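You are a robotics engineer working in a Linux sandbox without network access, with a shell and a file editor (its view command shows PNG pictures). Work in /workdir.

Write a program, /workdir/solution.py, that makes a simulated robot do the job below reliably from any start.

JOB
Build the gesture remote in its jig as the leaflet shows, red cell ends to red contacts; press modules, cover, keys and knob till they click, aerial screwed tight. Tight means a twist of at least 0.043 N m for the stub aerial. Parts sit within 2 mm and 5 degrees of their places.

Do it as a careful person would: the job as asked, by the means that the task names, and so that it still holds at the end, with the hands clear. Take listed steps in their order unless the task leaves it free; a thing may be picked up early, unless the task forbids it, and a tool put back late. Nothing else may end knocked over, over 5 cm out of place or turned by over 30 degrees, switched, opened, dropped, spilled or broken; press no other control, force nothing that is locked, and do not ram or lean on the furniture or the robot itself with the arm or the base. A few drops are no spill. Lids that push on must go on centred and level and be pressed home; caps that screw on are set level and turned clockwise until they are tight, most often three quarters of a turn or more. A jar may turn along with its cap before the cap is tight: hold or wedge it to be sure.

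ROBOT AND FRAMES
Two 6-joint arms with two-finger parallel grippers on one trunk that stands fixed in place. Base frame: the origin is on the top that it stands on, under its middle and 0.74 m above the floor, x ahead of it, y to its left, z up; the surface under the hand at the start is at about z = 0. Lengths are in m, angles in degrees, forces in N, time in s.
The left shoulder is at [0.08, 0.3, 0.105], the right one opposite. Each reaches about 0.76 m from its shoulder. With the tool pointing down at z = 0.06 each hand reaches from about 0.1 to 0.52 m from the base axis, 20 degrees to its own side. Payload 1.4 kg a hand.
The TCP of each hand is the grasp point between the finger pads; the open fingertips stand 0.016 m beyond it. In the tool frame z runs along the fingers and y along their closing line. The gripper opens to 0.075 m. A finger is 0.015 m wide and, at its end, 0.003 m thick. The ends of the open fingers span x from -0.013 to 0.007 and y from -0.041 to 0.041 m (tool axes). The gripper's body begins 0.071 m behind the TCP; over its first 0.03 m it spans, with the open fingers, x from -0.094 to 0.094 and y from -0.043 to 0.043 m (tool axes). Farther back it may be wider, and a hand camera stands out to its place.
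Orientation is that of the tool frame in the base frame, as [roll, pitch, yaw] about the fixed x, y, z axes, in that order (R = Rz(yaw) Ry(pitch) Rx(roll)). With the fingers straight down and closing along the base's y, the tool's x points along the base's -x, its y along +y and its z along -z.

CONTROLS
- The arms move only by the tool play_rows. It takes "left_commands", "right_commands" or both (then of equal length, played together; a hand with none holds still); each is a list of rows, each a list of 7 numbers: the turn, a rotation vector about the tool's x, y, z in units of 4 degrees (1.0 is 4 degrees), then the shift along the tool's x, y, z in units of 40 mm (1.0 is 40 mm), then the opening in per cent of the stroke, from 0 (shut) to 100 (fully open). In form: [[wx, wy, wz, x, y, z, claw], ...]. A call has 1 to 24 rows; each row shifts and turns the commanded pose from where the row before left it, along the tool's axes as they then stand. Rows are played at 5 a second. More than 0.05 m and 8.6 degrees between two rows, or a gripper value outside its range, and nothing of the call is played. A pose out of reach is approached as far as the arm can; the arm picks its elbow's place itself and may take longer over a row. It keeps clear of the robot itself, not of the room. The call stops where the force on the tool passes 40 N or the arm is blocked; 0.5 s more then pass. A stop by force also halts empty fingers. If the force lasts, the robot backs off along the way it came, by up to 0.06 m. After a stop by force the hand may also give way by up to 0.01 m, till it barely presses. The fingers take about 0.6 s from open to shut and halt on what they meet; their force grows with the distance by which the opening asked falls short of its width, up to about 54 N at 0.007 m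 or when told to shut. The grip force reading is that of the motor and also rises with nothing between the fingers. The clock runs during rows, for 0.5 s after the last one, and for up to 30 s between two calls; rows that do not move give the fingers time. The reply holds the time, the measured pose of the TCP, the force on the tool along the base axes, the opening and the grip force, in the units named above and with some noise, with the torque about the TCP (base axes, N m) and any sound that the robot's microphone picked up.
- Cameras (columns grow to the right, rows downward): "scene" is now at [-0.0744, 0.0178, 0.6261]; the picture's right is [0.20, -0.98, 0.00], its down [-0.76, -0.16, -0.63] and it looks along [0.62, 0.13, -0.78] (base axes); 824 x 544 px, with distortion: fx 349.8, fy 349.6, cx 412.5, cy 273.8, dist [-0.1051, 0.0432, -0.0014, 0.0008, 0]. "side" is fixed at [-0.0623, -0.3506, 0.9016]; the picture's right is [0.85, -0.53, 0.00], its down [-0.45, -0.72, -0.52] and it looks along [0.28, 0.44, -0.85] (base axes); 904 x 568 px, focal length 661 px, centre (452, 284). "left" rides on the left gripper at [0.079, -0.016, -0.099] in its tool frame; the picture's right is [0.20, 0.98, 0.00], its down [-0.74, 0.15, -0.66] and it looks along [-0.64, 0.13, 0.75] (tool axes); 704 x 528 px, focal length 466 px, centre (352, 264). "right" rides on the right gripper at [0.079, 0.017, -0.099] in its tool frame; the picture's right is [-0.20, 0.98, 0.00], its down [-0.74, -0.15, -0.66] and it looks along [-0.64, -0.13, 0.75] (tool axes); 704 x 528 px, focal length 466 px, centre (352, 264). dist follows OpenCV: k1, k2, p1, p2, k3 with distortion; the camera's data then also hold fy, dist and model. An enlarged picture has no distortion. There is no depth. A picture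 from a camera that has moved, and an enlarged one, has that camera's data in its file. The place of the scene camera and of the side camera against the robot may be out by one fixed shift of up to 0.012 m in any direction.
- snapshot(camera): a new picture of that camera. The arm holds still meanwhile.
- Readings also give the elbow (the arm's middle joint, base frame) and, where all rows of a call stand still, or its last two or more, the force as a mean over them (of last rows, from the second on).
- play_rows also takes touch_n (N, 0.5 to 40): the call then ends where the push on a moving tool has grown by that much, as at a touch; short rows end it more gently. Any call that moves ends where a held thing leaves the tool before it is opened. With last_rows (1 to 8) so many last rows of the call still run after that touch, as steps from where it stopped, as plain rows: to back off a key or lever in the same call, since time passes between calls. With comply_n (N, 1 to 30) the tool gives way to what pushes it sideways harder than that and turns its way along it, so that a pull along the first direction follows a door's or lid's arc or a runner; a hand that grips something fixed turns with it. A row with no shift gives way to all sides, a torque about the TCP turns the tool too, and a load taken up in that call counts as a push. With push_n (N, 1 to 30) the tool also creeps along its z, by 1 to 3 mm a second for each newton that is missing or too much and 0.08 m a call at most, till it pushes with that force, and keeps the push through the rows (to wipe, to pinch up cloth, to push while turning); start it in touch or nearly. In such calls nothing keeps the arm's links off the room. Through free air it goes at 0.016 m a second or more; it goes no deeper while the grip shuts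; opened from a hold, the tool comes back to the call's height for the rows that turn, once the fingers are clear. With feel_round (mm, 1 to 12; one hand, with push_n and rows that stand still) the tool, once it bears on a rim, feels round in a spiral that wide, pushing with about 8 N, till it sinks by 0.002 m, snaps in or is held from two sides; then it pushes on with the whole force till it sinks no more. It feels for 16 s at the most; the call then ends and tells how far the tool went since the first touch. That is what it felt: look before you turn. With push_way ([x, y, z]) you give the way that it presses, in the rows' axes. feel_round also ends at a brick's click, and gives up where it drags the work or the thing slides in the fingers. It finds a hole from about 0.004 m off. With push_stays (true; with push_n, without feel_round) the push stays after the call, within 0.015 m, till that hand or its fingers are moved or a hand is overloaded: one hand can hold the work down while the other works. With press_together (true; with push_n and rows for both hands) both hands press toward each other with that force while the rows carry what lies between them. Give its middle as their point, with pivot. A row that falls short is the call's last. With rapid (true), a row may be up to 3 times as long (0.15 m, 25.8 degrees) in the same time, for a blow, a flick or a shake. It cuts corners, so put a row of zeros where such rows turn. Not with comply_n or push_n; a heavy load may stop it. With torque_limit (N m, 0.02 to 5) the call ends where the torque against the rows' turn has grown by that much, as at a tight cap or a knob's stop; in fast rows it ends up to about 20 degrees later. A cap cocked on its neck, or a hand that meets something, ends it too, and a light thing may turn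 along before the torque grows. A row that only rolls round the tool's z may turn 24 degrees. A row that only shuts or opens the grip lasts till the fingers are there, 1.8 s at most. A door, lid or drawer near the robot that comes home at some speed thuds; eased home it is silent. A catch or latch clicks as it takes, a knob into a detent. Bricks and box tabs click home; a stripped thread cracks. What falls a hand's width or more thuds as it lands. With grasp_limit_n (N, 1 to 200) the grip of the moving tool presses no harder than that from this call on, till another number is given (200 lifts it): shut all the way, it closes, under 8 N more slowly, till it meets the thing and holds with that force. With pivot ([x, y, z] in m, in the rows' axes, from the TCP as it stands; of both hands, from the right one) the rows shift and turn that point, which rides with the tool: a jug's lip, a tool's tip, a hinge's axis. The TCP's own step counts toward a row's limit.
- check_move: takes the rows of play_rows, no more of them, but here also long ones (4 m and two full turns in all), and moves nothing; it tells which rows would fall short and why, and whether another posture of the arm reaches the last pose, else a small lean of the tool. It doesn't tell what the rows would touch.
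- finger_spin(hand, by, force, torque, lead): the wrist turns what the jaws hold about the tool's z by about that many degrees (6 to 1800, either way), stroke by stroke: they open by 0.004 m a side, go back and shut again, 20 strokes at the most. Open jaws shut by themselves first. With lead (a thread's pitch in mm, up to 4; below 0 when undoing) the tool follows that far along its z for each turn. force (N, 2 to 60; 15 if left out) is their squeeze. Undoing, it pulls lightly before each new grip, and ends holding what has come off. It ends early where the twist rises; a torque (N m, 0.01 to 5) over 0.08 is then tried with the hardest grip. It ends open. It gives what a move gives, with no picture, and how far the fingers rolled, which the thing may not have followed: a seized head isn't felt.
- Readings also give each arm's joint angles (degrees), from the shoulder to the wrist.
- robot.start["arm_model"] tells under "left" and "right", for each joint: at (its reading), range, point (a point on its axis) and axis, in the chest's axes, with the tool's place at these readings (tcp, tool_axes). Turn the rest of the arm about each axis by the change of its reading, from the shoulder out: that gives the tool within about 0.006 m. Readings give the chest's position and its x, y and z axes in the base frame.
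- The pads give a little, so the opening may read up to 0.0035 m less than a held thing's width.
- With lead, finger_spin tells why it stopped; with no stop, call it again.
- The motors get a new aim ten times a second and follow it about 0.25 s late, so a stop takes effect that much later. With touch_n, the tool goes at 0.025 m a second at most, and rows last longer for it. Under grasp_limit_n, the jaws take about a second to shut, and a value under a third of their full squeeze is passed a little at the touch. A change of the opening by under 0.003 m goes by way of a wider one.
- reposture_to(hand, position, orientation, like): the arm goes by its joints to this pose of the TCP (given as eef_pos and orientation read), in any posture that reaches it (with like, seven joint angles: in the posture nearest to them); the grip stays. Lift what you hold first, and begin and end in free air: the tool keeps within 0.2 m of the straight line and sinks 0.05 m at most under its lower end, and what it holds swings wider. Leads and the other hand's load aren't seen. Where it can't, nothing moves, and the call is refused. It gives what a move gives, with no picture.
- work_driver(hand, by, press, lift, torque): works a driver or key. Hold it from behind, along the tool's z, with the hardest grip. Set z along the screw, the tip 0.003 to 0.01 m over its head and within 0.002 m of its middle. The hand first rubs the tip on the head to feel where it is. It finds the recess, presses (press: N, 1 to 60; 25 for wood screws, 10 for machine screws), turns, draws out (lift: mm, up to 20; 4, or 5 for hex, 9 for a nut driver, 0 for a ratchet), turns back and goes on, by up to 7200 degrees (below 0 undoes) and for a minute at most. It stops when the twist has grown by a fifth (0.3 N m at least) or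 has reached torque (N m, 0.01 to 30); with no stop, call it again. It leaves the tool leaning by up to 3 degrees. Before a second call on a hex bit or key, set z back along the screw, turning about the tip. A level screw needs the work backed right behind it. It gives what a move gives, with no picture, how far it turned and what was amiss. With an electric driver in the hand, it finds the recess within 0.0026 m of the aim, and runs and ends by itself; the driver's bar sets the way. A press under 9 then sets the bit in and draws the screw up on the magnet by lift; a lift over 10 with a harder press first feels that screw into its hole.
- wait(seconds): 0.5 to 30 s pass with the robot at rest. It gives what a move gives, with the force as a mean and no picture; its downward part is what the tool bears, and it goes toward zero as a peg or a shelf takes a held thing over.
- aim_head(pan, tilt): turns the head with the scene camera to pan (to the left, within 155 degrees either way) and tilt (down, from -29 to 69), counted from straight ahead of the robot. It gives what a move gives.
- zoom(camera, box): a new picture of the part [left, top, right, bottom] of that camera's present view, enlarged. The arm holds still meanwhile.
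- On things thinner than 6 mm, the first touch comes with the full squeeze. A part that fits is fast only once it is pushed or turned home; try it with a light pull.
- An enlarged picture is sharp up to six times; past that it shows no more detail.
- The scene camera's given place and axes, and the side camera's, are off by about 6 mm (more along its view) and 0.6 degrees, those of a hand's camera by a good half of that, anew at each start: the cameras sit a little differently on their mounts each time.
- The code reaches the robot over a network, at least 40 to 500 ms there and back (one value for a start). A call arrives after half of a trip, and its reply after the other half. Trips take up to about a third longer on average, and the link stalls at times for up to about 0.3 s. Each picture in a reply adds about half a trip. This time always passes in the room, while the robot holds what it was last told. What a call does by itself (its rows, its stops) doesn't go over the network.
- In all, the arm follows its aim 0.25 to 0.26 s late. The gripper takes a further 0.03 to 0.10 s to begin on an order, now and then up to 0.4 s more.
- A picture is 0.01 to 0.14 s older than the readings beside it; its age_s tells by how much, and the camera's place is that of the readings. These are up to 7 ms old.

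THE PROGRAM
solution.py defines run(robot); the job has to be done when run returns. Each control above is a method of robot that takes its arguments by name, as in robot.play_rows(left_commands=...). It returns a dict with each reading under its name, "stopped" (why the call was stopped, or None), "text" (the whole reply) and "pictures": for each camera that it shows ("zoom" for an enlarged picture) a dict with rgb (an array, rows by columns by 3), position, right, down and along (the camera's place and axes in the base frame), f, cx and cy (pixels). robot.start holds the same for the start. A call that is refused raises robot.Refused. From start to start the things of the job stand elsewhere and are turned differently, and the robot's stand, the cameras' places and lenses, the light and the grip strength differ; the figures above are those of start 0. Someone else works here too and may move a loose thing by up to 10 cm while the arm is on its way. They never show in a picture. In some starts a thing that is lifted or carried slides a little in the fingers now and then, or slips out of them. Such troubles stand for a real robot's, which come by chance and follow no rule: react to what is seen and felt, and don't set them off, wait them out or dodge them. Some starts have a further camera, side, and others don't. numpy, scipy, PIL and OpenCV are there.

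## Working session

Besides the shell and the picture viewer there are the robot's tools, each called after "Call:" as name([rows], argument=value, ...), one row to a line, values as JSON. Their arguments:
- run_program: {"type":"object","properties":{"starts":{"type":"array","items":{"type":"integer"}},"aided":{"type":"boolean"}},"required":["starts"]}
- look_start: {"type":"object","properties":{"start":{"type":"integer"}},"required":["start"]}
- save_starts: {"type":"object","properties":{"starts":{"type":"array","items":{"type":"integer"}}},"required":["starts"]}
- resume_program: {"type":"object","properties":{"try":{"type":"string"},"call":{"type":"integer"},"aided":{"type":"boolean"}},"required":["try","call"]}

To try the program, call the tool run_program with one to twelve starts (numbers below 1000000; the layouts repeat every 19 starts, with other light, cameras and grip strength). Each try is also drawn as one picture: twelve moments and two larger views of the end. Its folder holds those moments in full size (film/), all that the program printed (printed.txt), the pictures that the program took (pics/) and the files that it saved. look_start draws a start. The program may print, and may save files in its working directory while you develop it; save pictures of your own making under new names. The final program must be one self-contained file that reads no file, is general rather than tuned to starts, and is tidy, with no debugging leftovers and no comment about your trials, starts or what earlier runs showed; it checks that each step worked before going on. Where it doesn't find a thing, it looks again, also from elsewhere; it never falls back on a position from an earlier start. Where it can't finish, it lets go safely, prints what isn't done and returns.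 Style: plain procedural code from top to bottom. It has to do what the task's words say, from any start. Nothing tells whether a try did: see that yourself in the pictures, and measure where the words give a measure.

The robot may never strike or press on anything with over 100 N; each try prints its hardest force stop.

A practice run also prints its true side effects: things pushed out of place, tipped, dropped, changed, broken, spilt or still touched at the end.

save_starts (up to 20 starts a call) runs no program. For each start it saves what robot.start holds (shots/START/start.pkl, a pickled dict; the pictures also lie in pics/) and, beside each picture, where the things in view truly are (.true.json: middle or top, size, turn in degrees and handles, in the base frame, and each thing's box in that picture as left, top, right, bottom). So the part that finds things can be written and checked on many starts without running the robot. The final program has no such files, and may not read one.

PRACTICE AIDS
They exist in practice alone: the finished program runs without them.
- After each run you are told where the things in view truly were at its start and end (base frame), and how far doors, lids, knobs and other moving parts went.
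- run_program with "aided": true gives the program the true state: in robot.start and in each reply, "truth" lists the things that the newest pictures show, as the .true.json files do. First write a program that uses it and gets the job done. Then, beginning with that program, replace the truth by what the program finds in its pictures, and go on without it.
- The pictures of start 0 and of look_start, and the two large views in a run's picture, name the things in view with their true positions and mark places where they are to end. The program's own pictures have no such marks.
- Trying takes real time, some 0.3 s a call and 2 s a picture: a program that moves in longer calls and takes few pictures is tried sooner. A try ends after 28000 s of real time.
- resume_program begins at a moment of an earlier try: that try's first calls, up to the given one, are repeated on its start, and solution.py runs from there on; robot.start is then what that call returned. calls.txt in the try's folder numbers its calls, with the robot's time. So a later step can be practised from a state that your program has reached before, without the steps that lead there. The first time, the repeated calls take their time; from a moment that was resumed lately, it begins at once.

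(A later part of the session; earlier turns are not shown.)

```bash
cd /workdir && ls -la . src dev && wc -l src/*.py
```

```text
.:
total 136
drwxr-xr-x  9 agent agent  4096 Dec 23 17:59 .
drwxr-xr-x 22 root  root   4096 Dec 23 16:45 ..
-rw-r--r--  1 agent agent   454 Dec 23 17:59 build.py
drwxr-xr-x  3 agent agent  4096 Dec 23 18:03 dev
drwxr-xr-x  3 agent agent  4096 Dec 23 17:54 old
drwxr-xr-x  2 agent agent  4096 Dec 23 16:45 pics
drwxr-xr-x 10 agent agent  4096 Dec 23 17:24 runs
drwxr-xr-x 21 agent agent  4096 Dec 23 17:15 shots
-rw-r--r--  1 agent agent 93013 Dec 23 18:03 solution.py
drwxr-xr-x  2 agent agent  4096 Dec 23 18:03 src
drwxr-xr-x  3 agent agent  4096 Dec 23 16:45 start0

dev:
total 220
drwxr-xr-x 3 agent agent  4096 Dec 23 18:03 .
drwxr-xr-x 9 agent agent  4096 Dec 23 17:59 ..
-rw-r--r-- 1 agent agent  2175 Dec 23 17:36 P.pkl
drwxr-xr-x 2 agent agent  4096 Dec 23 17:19 __pycache__
-rw-r--r-- 1 agent agent 89760 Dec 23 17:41 armdata.pkl
-rw-r--r-- 1 agent agent  4757 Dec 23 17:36 ba.py
-rw-r--r-- 1 agent agent 10358 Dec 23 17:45 cams.pkl
-rw-r--r-- 1 agent agent  1041 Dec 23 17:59 core.py
-rw-r--r-- 1 agent agent   623 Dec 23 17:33 fing.pkl
-rw-r--r-- 1 agent agent   657 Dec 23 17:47 fing2.pkl
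-rw-r--r-- 1 agent agent  2516 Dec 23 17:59 hooks.py
-rw-r--r-- 1 agent agent  1628 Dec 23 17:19 kin.py
-rw-r--r-- 1 agent agent  2969 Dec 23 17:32 models.py
-rw-r--r-- 1 agent agent   850 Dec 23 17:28 mont.py
-rw-r--r-- 1 agent agent  1236 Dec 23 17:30 rect.py
-rw-r--r-- 1 agent agent   448 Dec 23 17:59 show.py
-rw-r--r-- 1 agent agent   458 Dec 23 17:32 t1.py
-rw-r--r-- 1 agent agent  1469 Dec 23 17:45 t10.py
-rw-r--r-- 1 agent agent  3157 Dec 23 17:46 t11.py
-rw-r--r-- 1 agent agent   590 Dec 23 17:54 t12.py
-rw-r--r-- 1 agent agent  2001 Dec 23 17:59 t13.py
-rw-r--r-- 1 agent agent   815 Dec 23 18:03 t14.py
-rw-r--r-- 1 agent agent  1570 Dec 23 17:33 t2.py
-rw-r--r-- 1 agent agent  1661 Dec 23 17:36 t3.py
-rw-r--r-- 1 agent agent   991 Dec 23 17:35 t4.py
-rw-r--r-- 1 agent agent  3353 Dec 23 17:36 t5.py
-rw-r--r-- 1 agent agent  1107 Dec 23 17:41 t6.py
-rw-r--r-- 1 agent agent  2254 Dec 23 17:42 t7.py
-rw-r--r-- 1 agent agent   474 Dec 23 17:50 t8.py
-rw-r--r-- 1 agent agent  1308 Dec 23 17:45 t9.py
-rw-r--r-- 1 agent agent  1311 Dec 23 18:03 x1.py

src:
total 124
drwxr-xr-x 2 agent agent  4096 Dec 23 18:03 .
drwxr-xr-x 9 agent agent  4096 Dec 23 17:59 ..
-rw-r--r-- 1 agent agent   386 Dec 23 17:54 00_head.py
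-rw-r--r-- 1 agent agent  6849 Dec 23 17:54 10_geometry.py
-rw-r--r-- 1 agent agent  5249 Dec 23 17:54 15_things.py
-rw-r--r-- 1 agent agent  5881 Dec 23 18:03 17_parts.py
-rw-r--r-- 1 agent agent  6277 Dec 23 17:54 20_arm.py
-rw-r--r-- 1 agent agent 11465 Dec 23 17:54 30_edges.py
-rw-r--r-- 1 agent agent  5131 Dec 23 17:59 40_room.py
-rw-r--r-- 1 agent agent  6118 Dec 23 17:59 45_motion.py
-rw-r--r-- 1 agent agent  9933 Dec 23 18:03 50_views.py
-rw-r--r-- 1 agent agent 16015 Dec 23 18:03 55_find.py
-rw-r--r-- 1 agent agent  8262 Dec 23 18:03 60_plan.py
-rw-r--r-- 1 agent agent  6628 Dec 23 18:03 70_skills.py
-rw-r--r-- 1 agent agent   990 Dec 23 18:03 90_run.py
   12 src/00_head.py
  168 src/10_geometry.py
   81 src/15_things.py
   87 src/17_parts.py
  118 src/20_arm.py
  214 src/30_edges.py
  105 src/40_room.py
  138 src/45_motion.py
  185 src/50_views.py
  274 src/55_find.py
  146 src/60_plan.py
  138 src/70_skills.py
   21 src/90_run.py
 1687 total
```

```bash
cd /workdir && cat src/00_head.py src/10_geometry.py src/15_things.py src/17_parts.py
```

```text
"""Builds the gesture remote in its jig: cells, board, modules, cover, keys, knob and aerial.

Things are found by fitting their shapes to the pictures. The arms are calibrated on the tray, and every
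grip and every placing is aimed with the hand's own camera and checked afterwards.
"""
import cv2
import numpy as np
from scipy.spatial.transform import Rotation

cv2.setNumThreads(1)


# ---------------------------------------------------------------- poses, singly or in stacks

MM = 0.001
AHEAD, ASIDE, UP = np.eye(3)


def unit(v):
    return v / (np.linalg.norm(v, axis=-1, keepdims=True) + 1e-12)


def cross_matrix(v):
    return np.cross(np.eye(3), np.asarray(v, float)[..., None, :])


def rotation(vector):
    angle = np.linalg.norm(vector, axis=-1)[..., None, None]
    K = cross_matrix(unit(np.asarray(vector, float)))
    return np.eye(3) + np.sin(angle) * K + (1 - np.cos(angle)) * (K @ K)


def rotation_vector(R):
    return Rotation.from_matrix(R).as_rotvec()


def turn(axis, degrees):
    return rotation(unit(np.asarray(axis, float)) * np.radians(degrees)[..., None])


def angle_between(a, b):
    cosine = np.sum(unit(np.asarray(a, float)) * unit(np.asarray(b, float)), -1)
    return np.degrees(np.arccos(np.clip(cosine, -1, 1)))


def turn_between(a, b):
    """The shortest turn that takes direction a to direction b."""
    axis = np.cross(a, b)
    if np.linalg.norm(axis) < 1e-9:
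        axis = np.cross(a, ASIDE if abs(a[1]) < 0.9 else AHEAD)
    return turn(axis, angle_between(a, b))


def heading(direction):
    return np.degrees(np.arctan2(direction[..., 1], direction[..., 0]))


def pose(position=(0, 0, 0), R=np.eye(3)):
    position = np.asarray(position, float)
    T = np.zeros(np.broadcast_shapes(position.shape[:-1], R.shape[:-2]) + (4, 4))
    T[..., :3, :3], T[..., :3, 3], T[..., 3, 3] = R, position, 1
    return T


def inverse(T):
    R = np.swapaxes(T[..., :3, :3], -1, -2)
    return pose(-(R @ T[..., :3, 3:])[..., 0], R)


def carry(T, points):
    return np.asarray(points) @ np.swapaxes(T[..., :3, :3], -1, -2) + (T[..., None, :3, 3] if T.ndim > 2 else T[:3, 3])


def shifted(T, shift):
    return pose(T[..., :3, 3] + shift, T[..., :3, :3])


def nudged(T, step, about=None):
    """T shifted by step[:3] and turned by step[3:] about a point, both in the outer frame's axes."""
    about = T[:3, 3] if about is None else about
    R = rotation(step[3:])
    return pose(about + R @ (T[:3, 3] - about) + step[:3], R @ T[:3, :3])


def difference(A, B):
    """The step that takes pose B to pose A."""
    return np.concatenate([A[..., :3, 3] - B[..., :3, 3],
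                           rotation_vector(A[..., :3, :3] @ np.swapaxes(B[..., :3, :3], -1, -2))], -1)


def apart(A, B):
    """How far two poses lie apart, in mm and in degrees."""
    step = difference(A, B)
    return np.linalg.norm(step[..., :3], axis=-1) / MM, np.degrees(np.linalg.norm(step[..., 3:], axis=-1))


def spread(shift, angle):
    """The weights of a guess at a pose that may be off by so many mm and degrees, along and about x, y and z."""
    return np.diag(np.r_[np.ones(3) * shift * MM, np.radians(np.ones(3) * angle)] ** -2.0)


def weights_from(weights, offset):
    """Weights that hold at a point, as seen from a pose from which that point lies at the offset."""
    lever = np.eye(6)
    lever[:3, 3:] = -cross_matrix(offset)
    return lever.T @ weights @ lever


def loosened(weights, slack):
    """The weights of a pose that is off by both of two errors."""
    return np.linalg.inv(np.linalg.inv(weights) + np.linalg.inv(slack))


# ---------------------------------------------------------------- shapes, built from convex solids given in mm

def box(colour, x, y, z0, z1, wide, deep):
    ring = np.array([[-1, -1], [1, -1], [1, 1], [-1, 1]]) * [wide / 2, deep / 2] + [x, y]
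    return colour, np.c_[ring, [z0] * 4], np.c_[ring, [z1] * 4]


def cone(colour, x, y, z0, z1, across, across_top=None, sides=16):
    a = (np.arange(sides) + 0.5) * 2 * np.pi / sides
    ring = np.c_[np.cos(a), np.sin(a)] / (1 + np.cos(np.pi / sides))
    return (colour, np.c_[ring * across + [x, y], [z0] * sides],
            np.c_[ring * (across_top or across) + [x, y], [z1] * sides])


def walls(colour, x, y, z0, z1, wide, deep, thick):
    return ([box(colour, x, y + s * (deep - thick) / 2, z0, z1, wide, thick) for s in (-1, 1)]
            + [box(colour, x + s * (wide - thick) / 2, y, z0, z1, thick, deep - 2 * thick) for s in (-1, 1)])


def set_at(T, solids):
    return [(colour, carry(T, low * MM) / MM, carry(T, high * MM) / MM) for colour, low, high in solids]


def make_shape(solids):
    """Corners, face planes and edges of a list of solids."""
    corners, planes, edges, faces, owner, first, rings = [], [], [], [], [], [], []
    for index, (_, low, high) in enumerate(solids):
        n, c0, f0 = len(low), len(corners), len(planes)
        points = np.vstack([low, high]) * MM
        i, j = np.arange(n), (np.arange(n) + 1) % n
        normals = np.vstack([np.cross(points[j] - points[i] + points[n + j] - points[n + i], points[n + i] - points[i]),
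                             np.cross(points[1] - points[0], points[2] - points[1]),
                             np.cross(points[n + 1] - points[n], points[n + 2] - points[n + 1])])
        anchors = np.vstack([points[:n], points[0], points[n]])
        normals = unit(normals * 1e6)
        normals *= np.sign(np.sum(normals * (anchors - points.mean(0)), 1))[:, None]
        corners += list(points)
        planes += list(np.c_[normals, np.sum(normals * anchors, 1)])
        edges += list(c0 + np.r_[np.c_[i, j], np.c_[n + i, n + j], np.c_[j, n + j]])
        faces += list(f0 + np.r_[np.c_[i, [n] * n], np.c_[i, [n + 1] * n], np.c_[i, j]])
        owner += [index] * (n + 2)
        first.append(f0)
        rings.append(slice(c0, c0 + 2 * n))
    corners = np.array(corners)
    return {'corners': corners, 'planes': np.array(planes), 'edges': np.array(edges), 'faces': np.array(faces),
            'owner': np.array(owner), 'first': np.array(first), 'rings': rings, 'colours': [s[0] for s in solids],
            'low': corners.min(0), 'high': corners.max(0), 'middle': (corners.min(0) + corners.max(0)) / 2,
            'radius': np.linalg.norm(corners - (corners.min(0) + corners.max(0)) / 2, axis=1).max()}


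def cast_rays(shape, T, origin, directions):
    """Distance at which each ray first meets the shape (inf if never), and the face that it meets."""
    planes, first = shape['planes'].astype(np.float32), shape['first']
    slope = planes[:, :3] @ (directions @ T[:3, :3]).T.astype(np.float32)
    slope[np.abs(slope) < 1e-9] = 1e-9
    reach = (planes[:, 3] - planes[:, :3] @ carry(inverse(T), origin).astype(np.float32))[:, None] / slope
    entering = np.where(slope < 0, reach, -np.inf)
    leaving = np.where(slope > 0, reach, np.inf)
    distance, face = np.full(len(directions), np.inf), np.zeros(len(directions), int)
    for a, b in zip(first, np.r_[first[1:], len(planes)]):
        near = entering[a:b].max(0)
        hit = (near < leaving[a:b].min(0)) & (near > 0) & (near < distance)
        distance[hit] = near[hit]
        face[hit] = a + entering[a:b, hit].argmax(0)
    return distance, face


# ---------------------------------------------------------------- the things of the job
# The remote's own frame has x to the right and y away, as in the leaflet, and begins under the tray's middle.

DARKNESS = 14.0
COLOURS = {
    'mat': (92, 121, 105), 'wood': (170, 136, 102), 'rim': (135, 100, 62), 'jig': (174, 149, 110),
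    'tray': (177, 176, 175), 'board': (40, 105, 60), 'cover': (54, 56, 61), 'black': (35, 33, 33),
    'finger': (50, 49, 46), 'grey': (115, 122, 122), 'brass': (110, 100, 25), 'white': (205, 203, 198),
    'red': (152, 38, 33), 'orange': (185, 88, 26), 'yellow': (215, 175, 30), 'green': (50, 131, 64),
    'blue': (47, 84, 153), 'purple': (98, 59, 149), 'any': (np.nan,) * 3,
}
MAT_TOP = 18 * MM
CELL_ROWS = {28: 1, 0: -1, -28: 1}
PINS = [(-68, 36), (68, -20)]
KEYS = {'blue': (-8, -4), 'purple': (22, -4), 'yellow': (52, -4), 'green': (-8, -33), 'red': (22, -33), 'white': (52, -33)}
KNOB, STUD, BUZZER = (-60, -20), (69, 34), (-33, -20)
TRAY_FLOOR, TRAY_RIM, BOARD_SEAT, COVER_HEIGHT = 3.4, 17.5, 18.9, 26

TABLE = [box('wood', 0, 0, -60, -18, 2400, 2400)]
MAT = [box('mat', 0, 15, -2, 0, 679, 319), box('rim', 0, 15, -18, -2, 679, 319)]
PEGS = [box('jig', x, y + dy, 0, 4.5, 5.5, 3.5) for x in (-170, -130) for y in (-38, -74, -110) for dy in (-8.5, 8.5)]
RAILS = [box('any', -215, 90, 0, 10, 156, 92)]
LEAFLET = [box('any', 0, 288 + rise / 3, -18, rise + 20, 2400, 200) for rise in range(-18, 260, 20)]
TRAY = ([box('tray', 0, 0, 0, TRAY_FLOOR, 160.8, 96.8)] + walls('tray', 0, 0, 0, TRAY_RIM, 168, 104, 3.6)
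        + walls('jig', 0, 0, 0, 8.8, 184.7, 120.8, 7.2))
TRAY_INSIDE = (
    [cone('tray', x, y, TRAY_FLOOR, BOARD_SEAT, 7, sides=12)
     for x, y in [(68, 36), (-68, -36), (40, 0), (-40, 0), (0, 42), (0, -42)]]
    + [cone('tray', x, y, z0, z1, across, sides=12)
       for x, y in PINS for z0, z1, across in [(TRAY_FLOOR, BOARD_SEAT, 10), (BOARD_SEAT, 25, 4.2)]]
    + [box('red' if end == red else 'black', 27 * end, y, TRAY_FLOOR, 14.7, 2.9, 16)
       for y, red in CELL_ROWS.items() for end in (-1, 1)]
    + [box('tray', x, y + dy, TRAY_FLOOR, 10.5, 6, 3.3) for y in CELL_ROWS for x in (-20, 20) for dy in (-8.85, 8.85)]
    + [box('red', 11 * red, y, TRAY_FLOOR, TRAY_FLOOR + 0.1, *size)
       for y, red in CELL_ROWS.items() for size in [(6.4, 1.2), (1.2, 6.4)]])
STEMS = ([cone('grey', x, y, 21, 27, 4.4, sides=12) for x, y in KEYS.values()]
         + [cone('any', *KNOB, 21, 29, 5.8, sides=12), cone('brass', *STUD, 21, 29, 4.8, sides=12)])
BOARD = ([box('board', 0, 0, 0, 1.6, 152, 88)] + [cone('any', x, y, 1.6, 1.65, 5.1, sides=12) for x, y in PINS]
         + [solid for x, y in KEYS.values()
            for solid in (box('black', x, y, 1.6, 11, 12, 12), cone('grey', x, y, 11, 21, 8, sides=12))]
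         + [box('any', *KNOB, 1.6, 9.6, 14, 14), cone('any', *KNOB, 9.6, 21, 8.2, sides=12),
            cone('any', *STUD, 1.6, 21, 8, sides=12), box('black', *BUZZER, 1.6, 7.4, 6, 6)]
         + [box('black', x, y, 1.6, 7.4, wide, 3.6) for x, y, wide in [(-45, 30, 12), (0, 28, 30), (43, 30, 16)]]
         + [box('black', -48, 4, 1.6, 3, 14, 9), box('black', -28, 6, 1.6, 3, 7, 5)] + STEMS)
COVER = ([box('cover', 0, 0, 0, COVER_HEIGHT, 168, 104)] + walls('cover', 0, 28, COVER_HEIGHT, 36, 60, 36, 3)
         + [cone('any', x, y, COVER_HEIGHT, COVER_HEIGHT + 0.05, 10) for x, y in list(KEYS.values()) + [KNOB, STUD]]
         + [box('any', 0, 28, COVER_HEIGHT, COVER_HEIGHT + 0.05, 46, 22)])
CELL = set_at(pose(R=turn(ASIDE, 90)), [cone('black', 0, 0, -24.8, 10.6, 14, sides=24),
                                        cone('red', 0, 0, 10.6, 24.4, 14, sides=24), cone('any', 0, 0, 24.4, 25.2, 5)])
AERIAL = [cone('brass', 0, 0, 0, 9, 12.8, sides=24), cone('black', 0, 0, 9, 32, 13, sides=24),
          cone('black', 0, 0, 32, 78, 13, 9.1, sides=24), cone('black', 0, 0, 78, 81, 9.1, 6.3, sides=24)]
BUZZER_BODY = (walls('black', 0, 0, 0, 7, 12.7, 12.7, 2)
               + [cone('black', 0, 0, 7, 14.4, 16, sides=24), cone('grey', 0, 0, 14.4, 14.45, 3)])


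def module_body(colour, plate, socket, body, top, chip_colour, chip):
    return (walls('black', 0, 0, 0, 7.2, *socket, 2) + [box(colour, 0, 0, 7.2, 8.4, *plate), box(colour, 0, 0, 8.4, top, *body),
                                                        box(chip_colour, 0, 0, top, top + chip[2], *chip[:2])])


def cap_body(colour, across, shoulder, top, across_top):
    return [cone('any', 0, 0, -0.05, 0, 7), cone(colour, 0, 0, 0, shoulder, across, sides=32),
            cone(colour, 0, 0, shoulder, top, across, across_top, sides=32)]


def finger_solids(opening):
    """Both fingers in the tool frame, from rings of z, least x, most x, inner y and outer y."""
    rings = [(15.5, -4, 7, 0, 2), (6, -12.8, 6.9, -0.1, 4.2), (-10, -27, 7.1, 0.5, 6.4), (-35, -48.8, 7.6, 2, 16),
             (-57.5, -74, 8, 3, 25.3)]
    solids = []
    for side in (-1, 1):
        outlines = [np.array([[x, side * (opening / MM / 2 + y), z] for x, y in [(x1, y0), (x0, y0), (x0, y1), (x1, y1)]])
                    for z, x0, x1, y0, y1 in rings]
        solids += [('finger', upper, lower) for lower, upper in zip(outlines, outlines[1:])]
    return solids


PALM = [box('finger', -38, 0, -85, -57, 94, 130)]
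FINGERTIP = 15.5 * MM


def grips_across(centre, closing, width, depths, slides=((0, 0, 0),), pitches=range(-180, 180, 10), cost=0.0, fitting=True):
    """Ways to grip a part, in its frame and in mm: the fingertips reach past the centre by one of the depths."""
    closing = unit(np.array(closing, float))
    down = -UP if abs(closing[2]) < 0.5 else AHEAD
    grips = []
    for y in (closing, -closing):
        for pitch in pitches:
            z = turn(y, pitch) @ down
            R = np.c_[np.cross(y, z), y, z]
            for depth in depths:
                for slide in slides:
                    grips.append((pose((np.add(centre, slide) + depth * z) * MM - FINGERTIP * z, R), width * MM,
                                  cost + 0.15 * (max(depths) - depth) + 0.04 * np.linalg.norm(slide), fitting))
    return grips


def turns_about(axis, count):
    return pose(R=turn(axis, np.arange(count) * 360 / count))


def tipped(about, degrees):
    """Which way is up, in a part's frame, when it lies tipped about that axis of its own."""
    return [turn(about, d) @ UP for d in degrees]


def make_part(name, kind, solids, place, turns, grips, rests, entry, colour, leans=()):
    """A part: its place in the remote, the turns that leave it the same, its ways to lie, and its depth of entry in mm."""
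    frames, widths, costs, fitting = [np.array(column) for column in zip(*grips)]
    return {'name': name, 'kind': kind, 'solids': solids, 'shape': make_shape(solids), 'place': place, 'turns': turns,
            'grips': frames, 'widths': widths, 'costs': costs, 'fitting': fitting, 'rests': np.array(rests),
            'lies': list(rests) + list(leans), 'entry': entry * MM, 'colour': colour, 'T': None, 'done': False, 'misses': 0}


def place_at(x, y, z, facing=0):
    return pose(np.array([x, y, z]) * MM, turn(UP, facing))


def make_cap(name, kind, colour, spot, across, shoulder, top, across_top, seat):
    grips = (grips_across((0, 0, top / 2), ASIDE, across, (2, 3.5, 5), [(0, 0, 0), (0, 0, 2)])
             + grips_across((0, 0, top / 2), UP, top, (2, 5), pitches=[0], cost=1, fitting=False))
    return make_part(name, kind, cap_body(colour, across, shoulder, top, across_top), place_at(*spot, seat),
                     turns_about(UP, 24), grips, tipped(ASIDE, (0, 90, 180)), 8, colour)


def make_module(name, colour, spot, plate, leans, *body):
    grips = (grips_across((0, 0, 8), ASIDE, plate[1], (2.5, 4, 5.5), [(0, 0, 0), (-4, 0, 0), (4, 0, 0)])
             + grips_across((0, 0, 8), AHEAD, plate[0], (2.5, 4, 5.5), [(0, 0, 0), (0, -3, 0), (0, 3, 0)], cost=0.3)
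             + grips_across((0, 0, 6.5), UP, 13, (2, 5), pitches=range(0, 360, 90), cost=2, fitting=False))
    rests = tipped(AHEAD, (0, 180) + leans[0]) + tipped(ASIDE, leans[1])
    return make_part(name, 'module', module_body(colour, plate, *body), place_at(*spot, BOARD_SEAT + 1.6),
                     turns_about(UP, 2), grips, rests, 7, colour, tipped(AHEAD, [19]))


def make_parts():
    """The parts in the leaflet's order."""
    some_pitch = range(-30, 31, 10)
    cell_grips = (grips_across((0, 0, 0), ASIDE, 14, (1.5, 3, 4.5), [(x, 0, 0) for x in (0, -4, 4, -8, 8, -11, 11)],
                               range(-90, 91, 10))
                  + grips_across((0, 0, 0), AHEAD, 50, (2, 4.5), pitches=[0], cost=2, fitting=False))
    board_grips = (grips_across((-8, -18.5, 7.5), ASIDE, 41, [2.5], [(0, 0, 0), (30, 0, 0)], some_pitch)
                   + grips_across((7, -4, 7.5), AHEAD, 42, [2.5], [(0, 0, 0), (0, -29, 0)], some_pitch))
    cover_grips = (grips_across((0, 28, 31.5), ASIDE, 36, [2.5], [(0, 0, 0), (-18, 0, 0), (18, 0, 0)], some_pitch)
                   + grips_across((0, 22, 31.5), AHEAD, 60, [2.5], pitches=some_pitch, cost=0.3))
    buzzer_grips = ([grip for a in range(0, 90, 15) for grip in
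                     grips_across((0, 0, 10), turn(UP, a) @ AHEAD, 16, (2, 3.5, 5), [(0, 0, 0), (0, 0, -1.5)])]
                    + grips_across((0, 0, 7), UP, 14.4, (2, 5), pitches=[0], cost=1, fitting=False))
    aerial_grips = (grips_across((0, 0, 24), ASIDE, 13, [8], pitches=[0])
                    + grips_across((0, 0, 28), ASIDE, 13, (2.5, 4), cost=0.5, fitting=False))
    return ([make_part('cell', 'cell', CELL, place_at(0, y, TRAY_FLOOR + 7, 90 - 90 * red), turns_about(AHEAD, 24), cell_grips,
                       tipped(ASIDE, (0, 90, -90)), 12, 'red', tipped(ASIDE, (-48, -24, 24, 48))) for y, red in CELL_ROWS.items()]
            + [make_part('board', 'board', BOARD, place_at(0, 0, BOARD_SEAT), turns_about(UP, 1), board_grips, [UP], 7, 'board'),
               make_module('screen module', 'blue', (0, 28), (50, 28), ((39, 110), (46, 100)),
                           (36, 10), (48, 24), 13.6, 'black', (42.8, 19, 0.2)),
               make_module('tilt module', 'purple', (-45, 30), (22, 18), ((64, 90), (73, 90)),
                           (17.6, 11), (22, 18), 11.7, 'black', (7.5, 7, 1.2)),
               make_module('radio module', 'red', (43, 30), (26, 18), ((61, 102), (78, 102)),
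                           (23, 10), (24, 16), 13.1, 'any', (15.8, 10.6, 0.4)),
               make_part('buzzer', 'module', BUZZER_BODY, place_at(*BUZZER, BOARD_SEAT + 1.6), turns_about(UP, 4), buzzer_grips,
                         tipped(ASIDE, (0, 80, 180)), 7, 'black'),
               make_part('cover', 'cover', COVER, place_at(0, 0, TRAY_RIM), turns_about(UP, 1), cover_grips, [UP], 32, 'black',
                         tipped(AHEAD, (-13, 13)) + tipped(ASIDE, (-11, 11)))]
            + [make_cap(colour + ' key', 'key', colour, spot, 16, 11, 12.3, 13.7, 45) for colour, spot in KEYS.items()]
            + [make_cap('knob', 'knob', 'orange', KNOB, 24, 14.7, 16.2, 21, 45),
               make_part('aerial', 'aerial', AERIAL, place_at(*STUD, 44), turns_about(UP, 24), aerial_grips,
                         tipped(ASIDE, (0, 91)), 8, 'black')])
```

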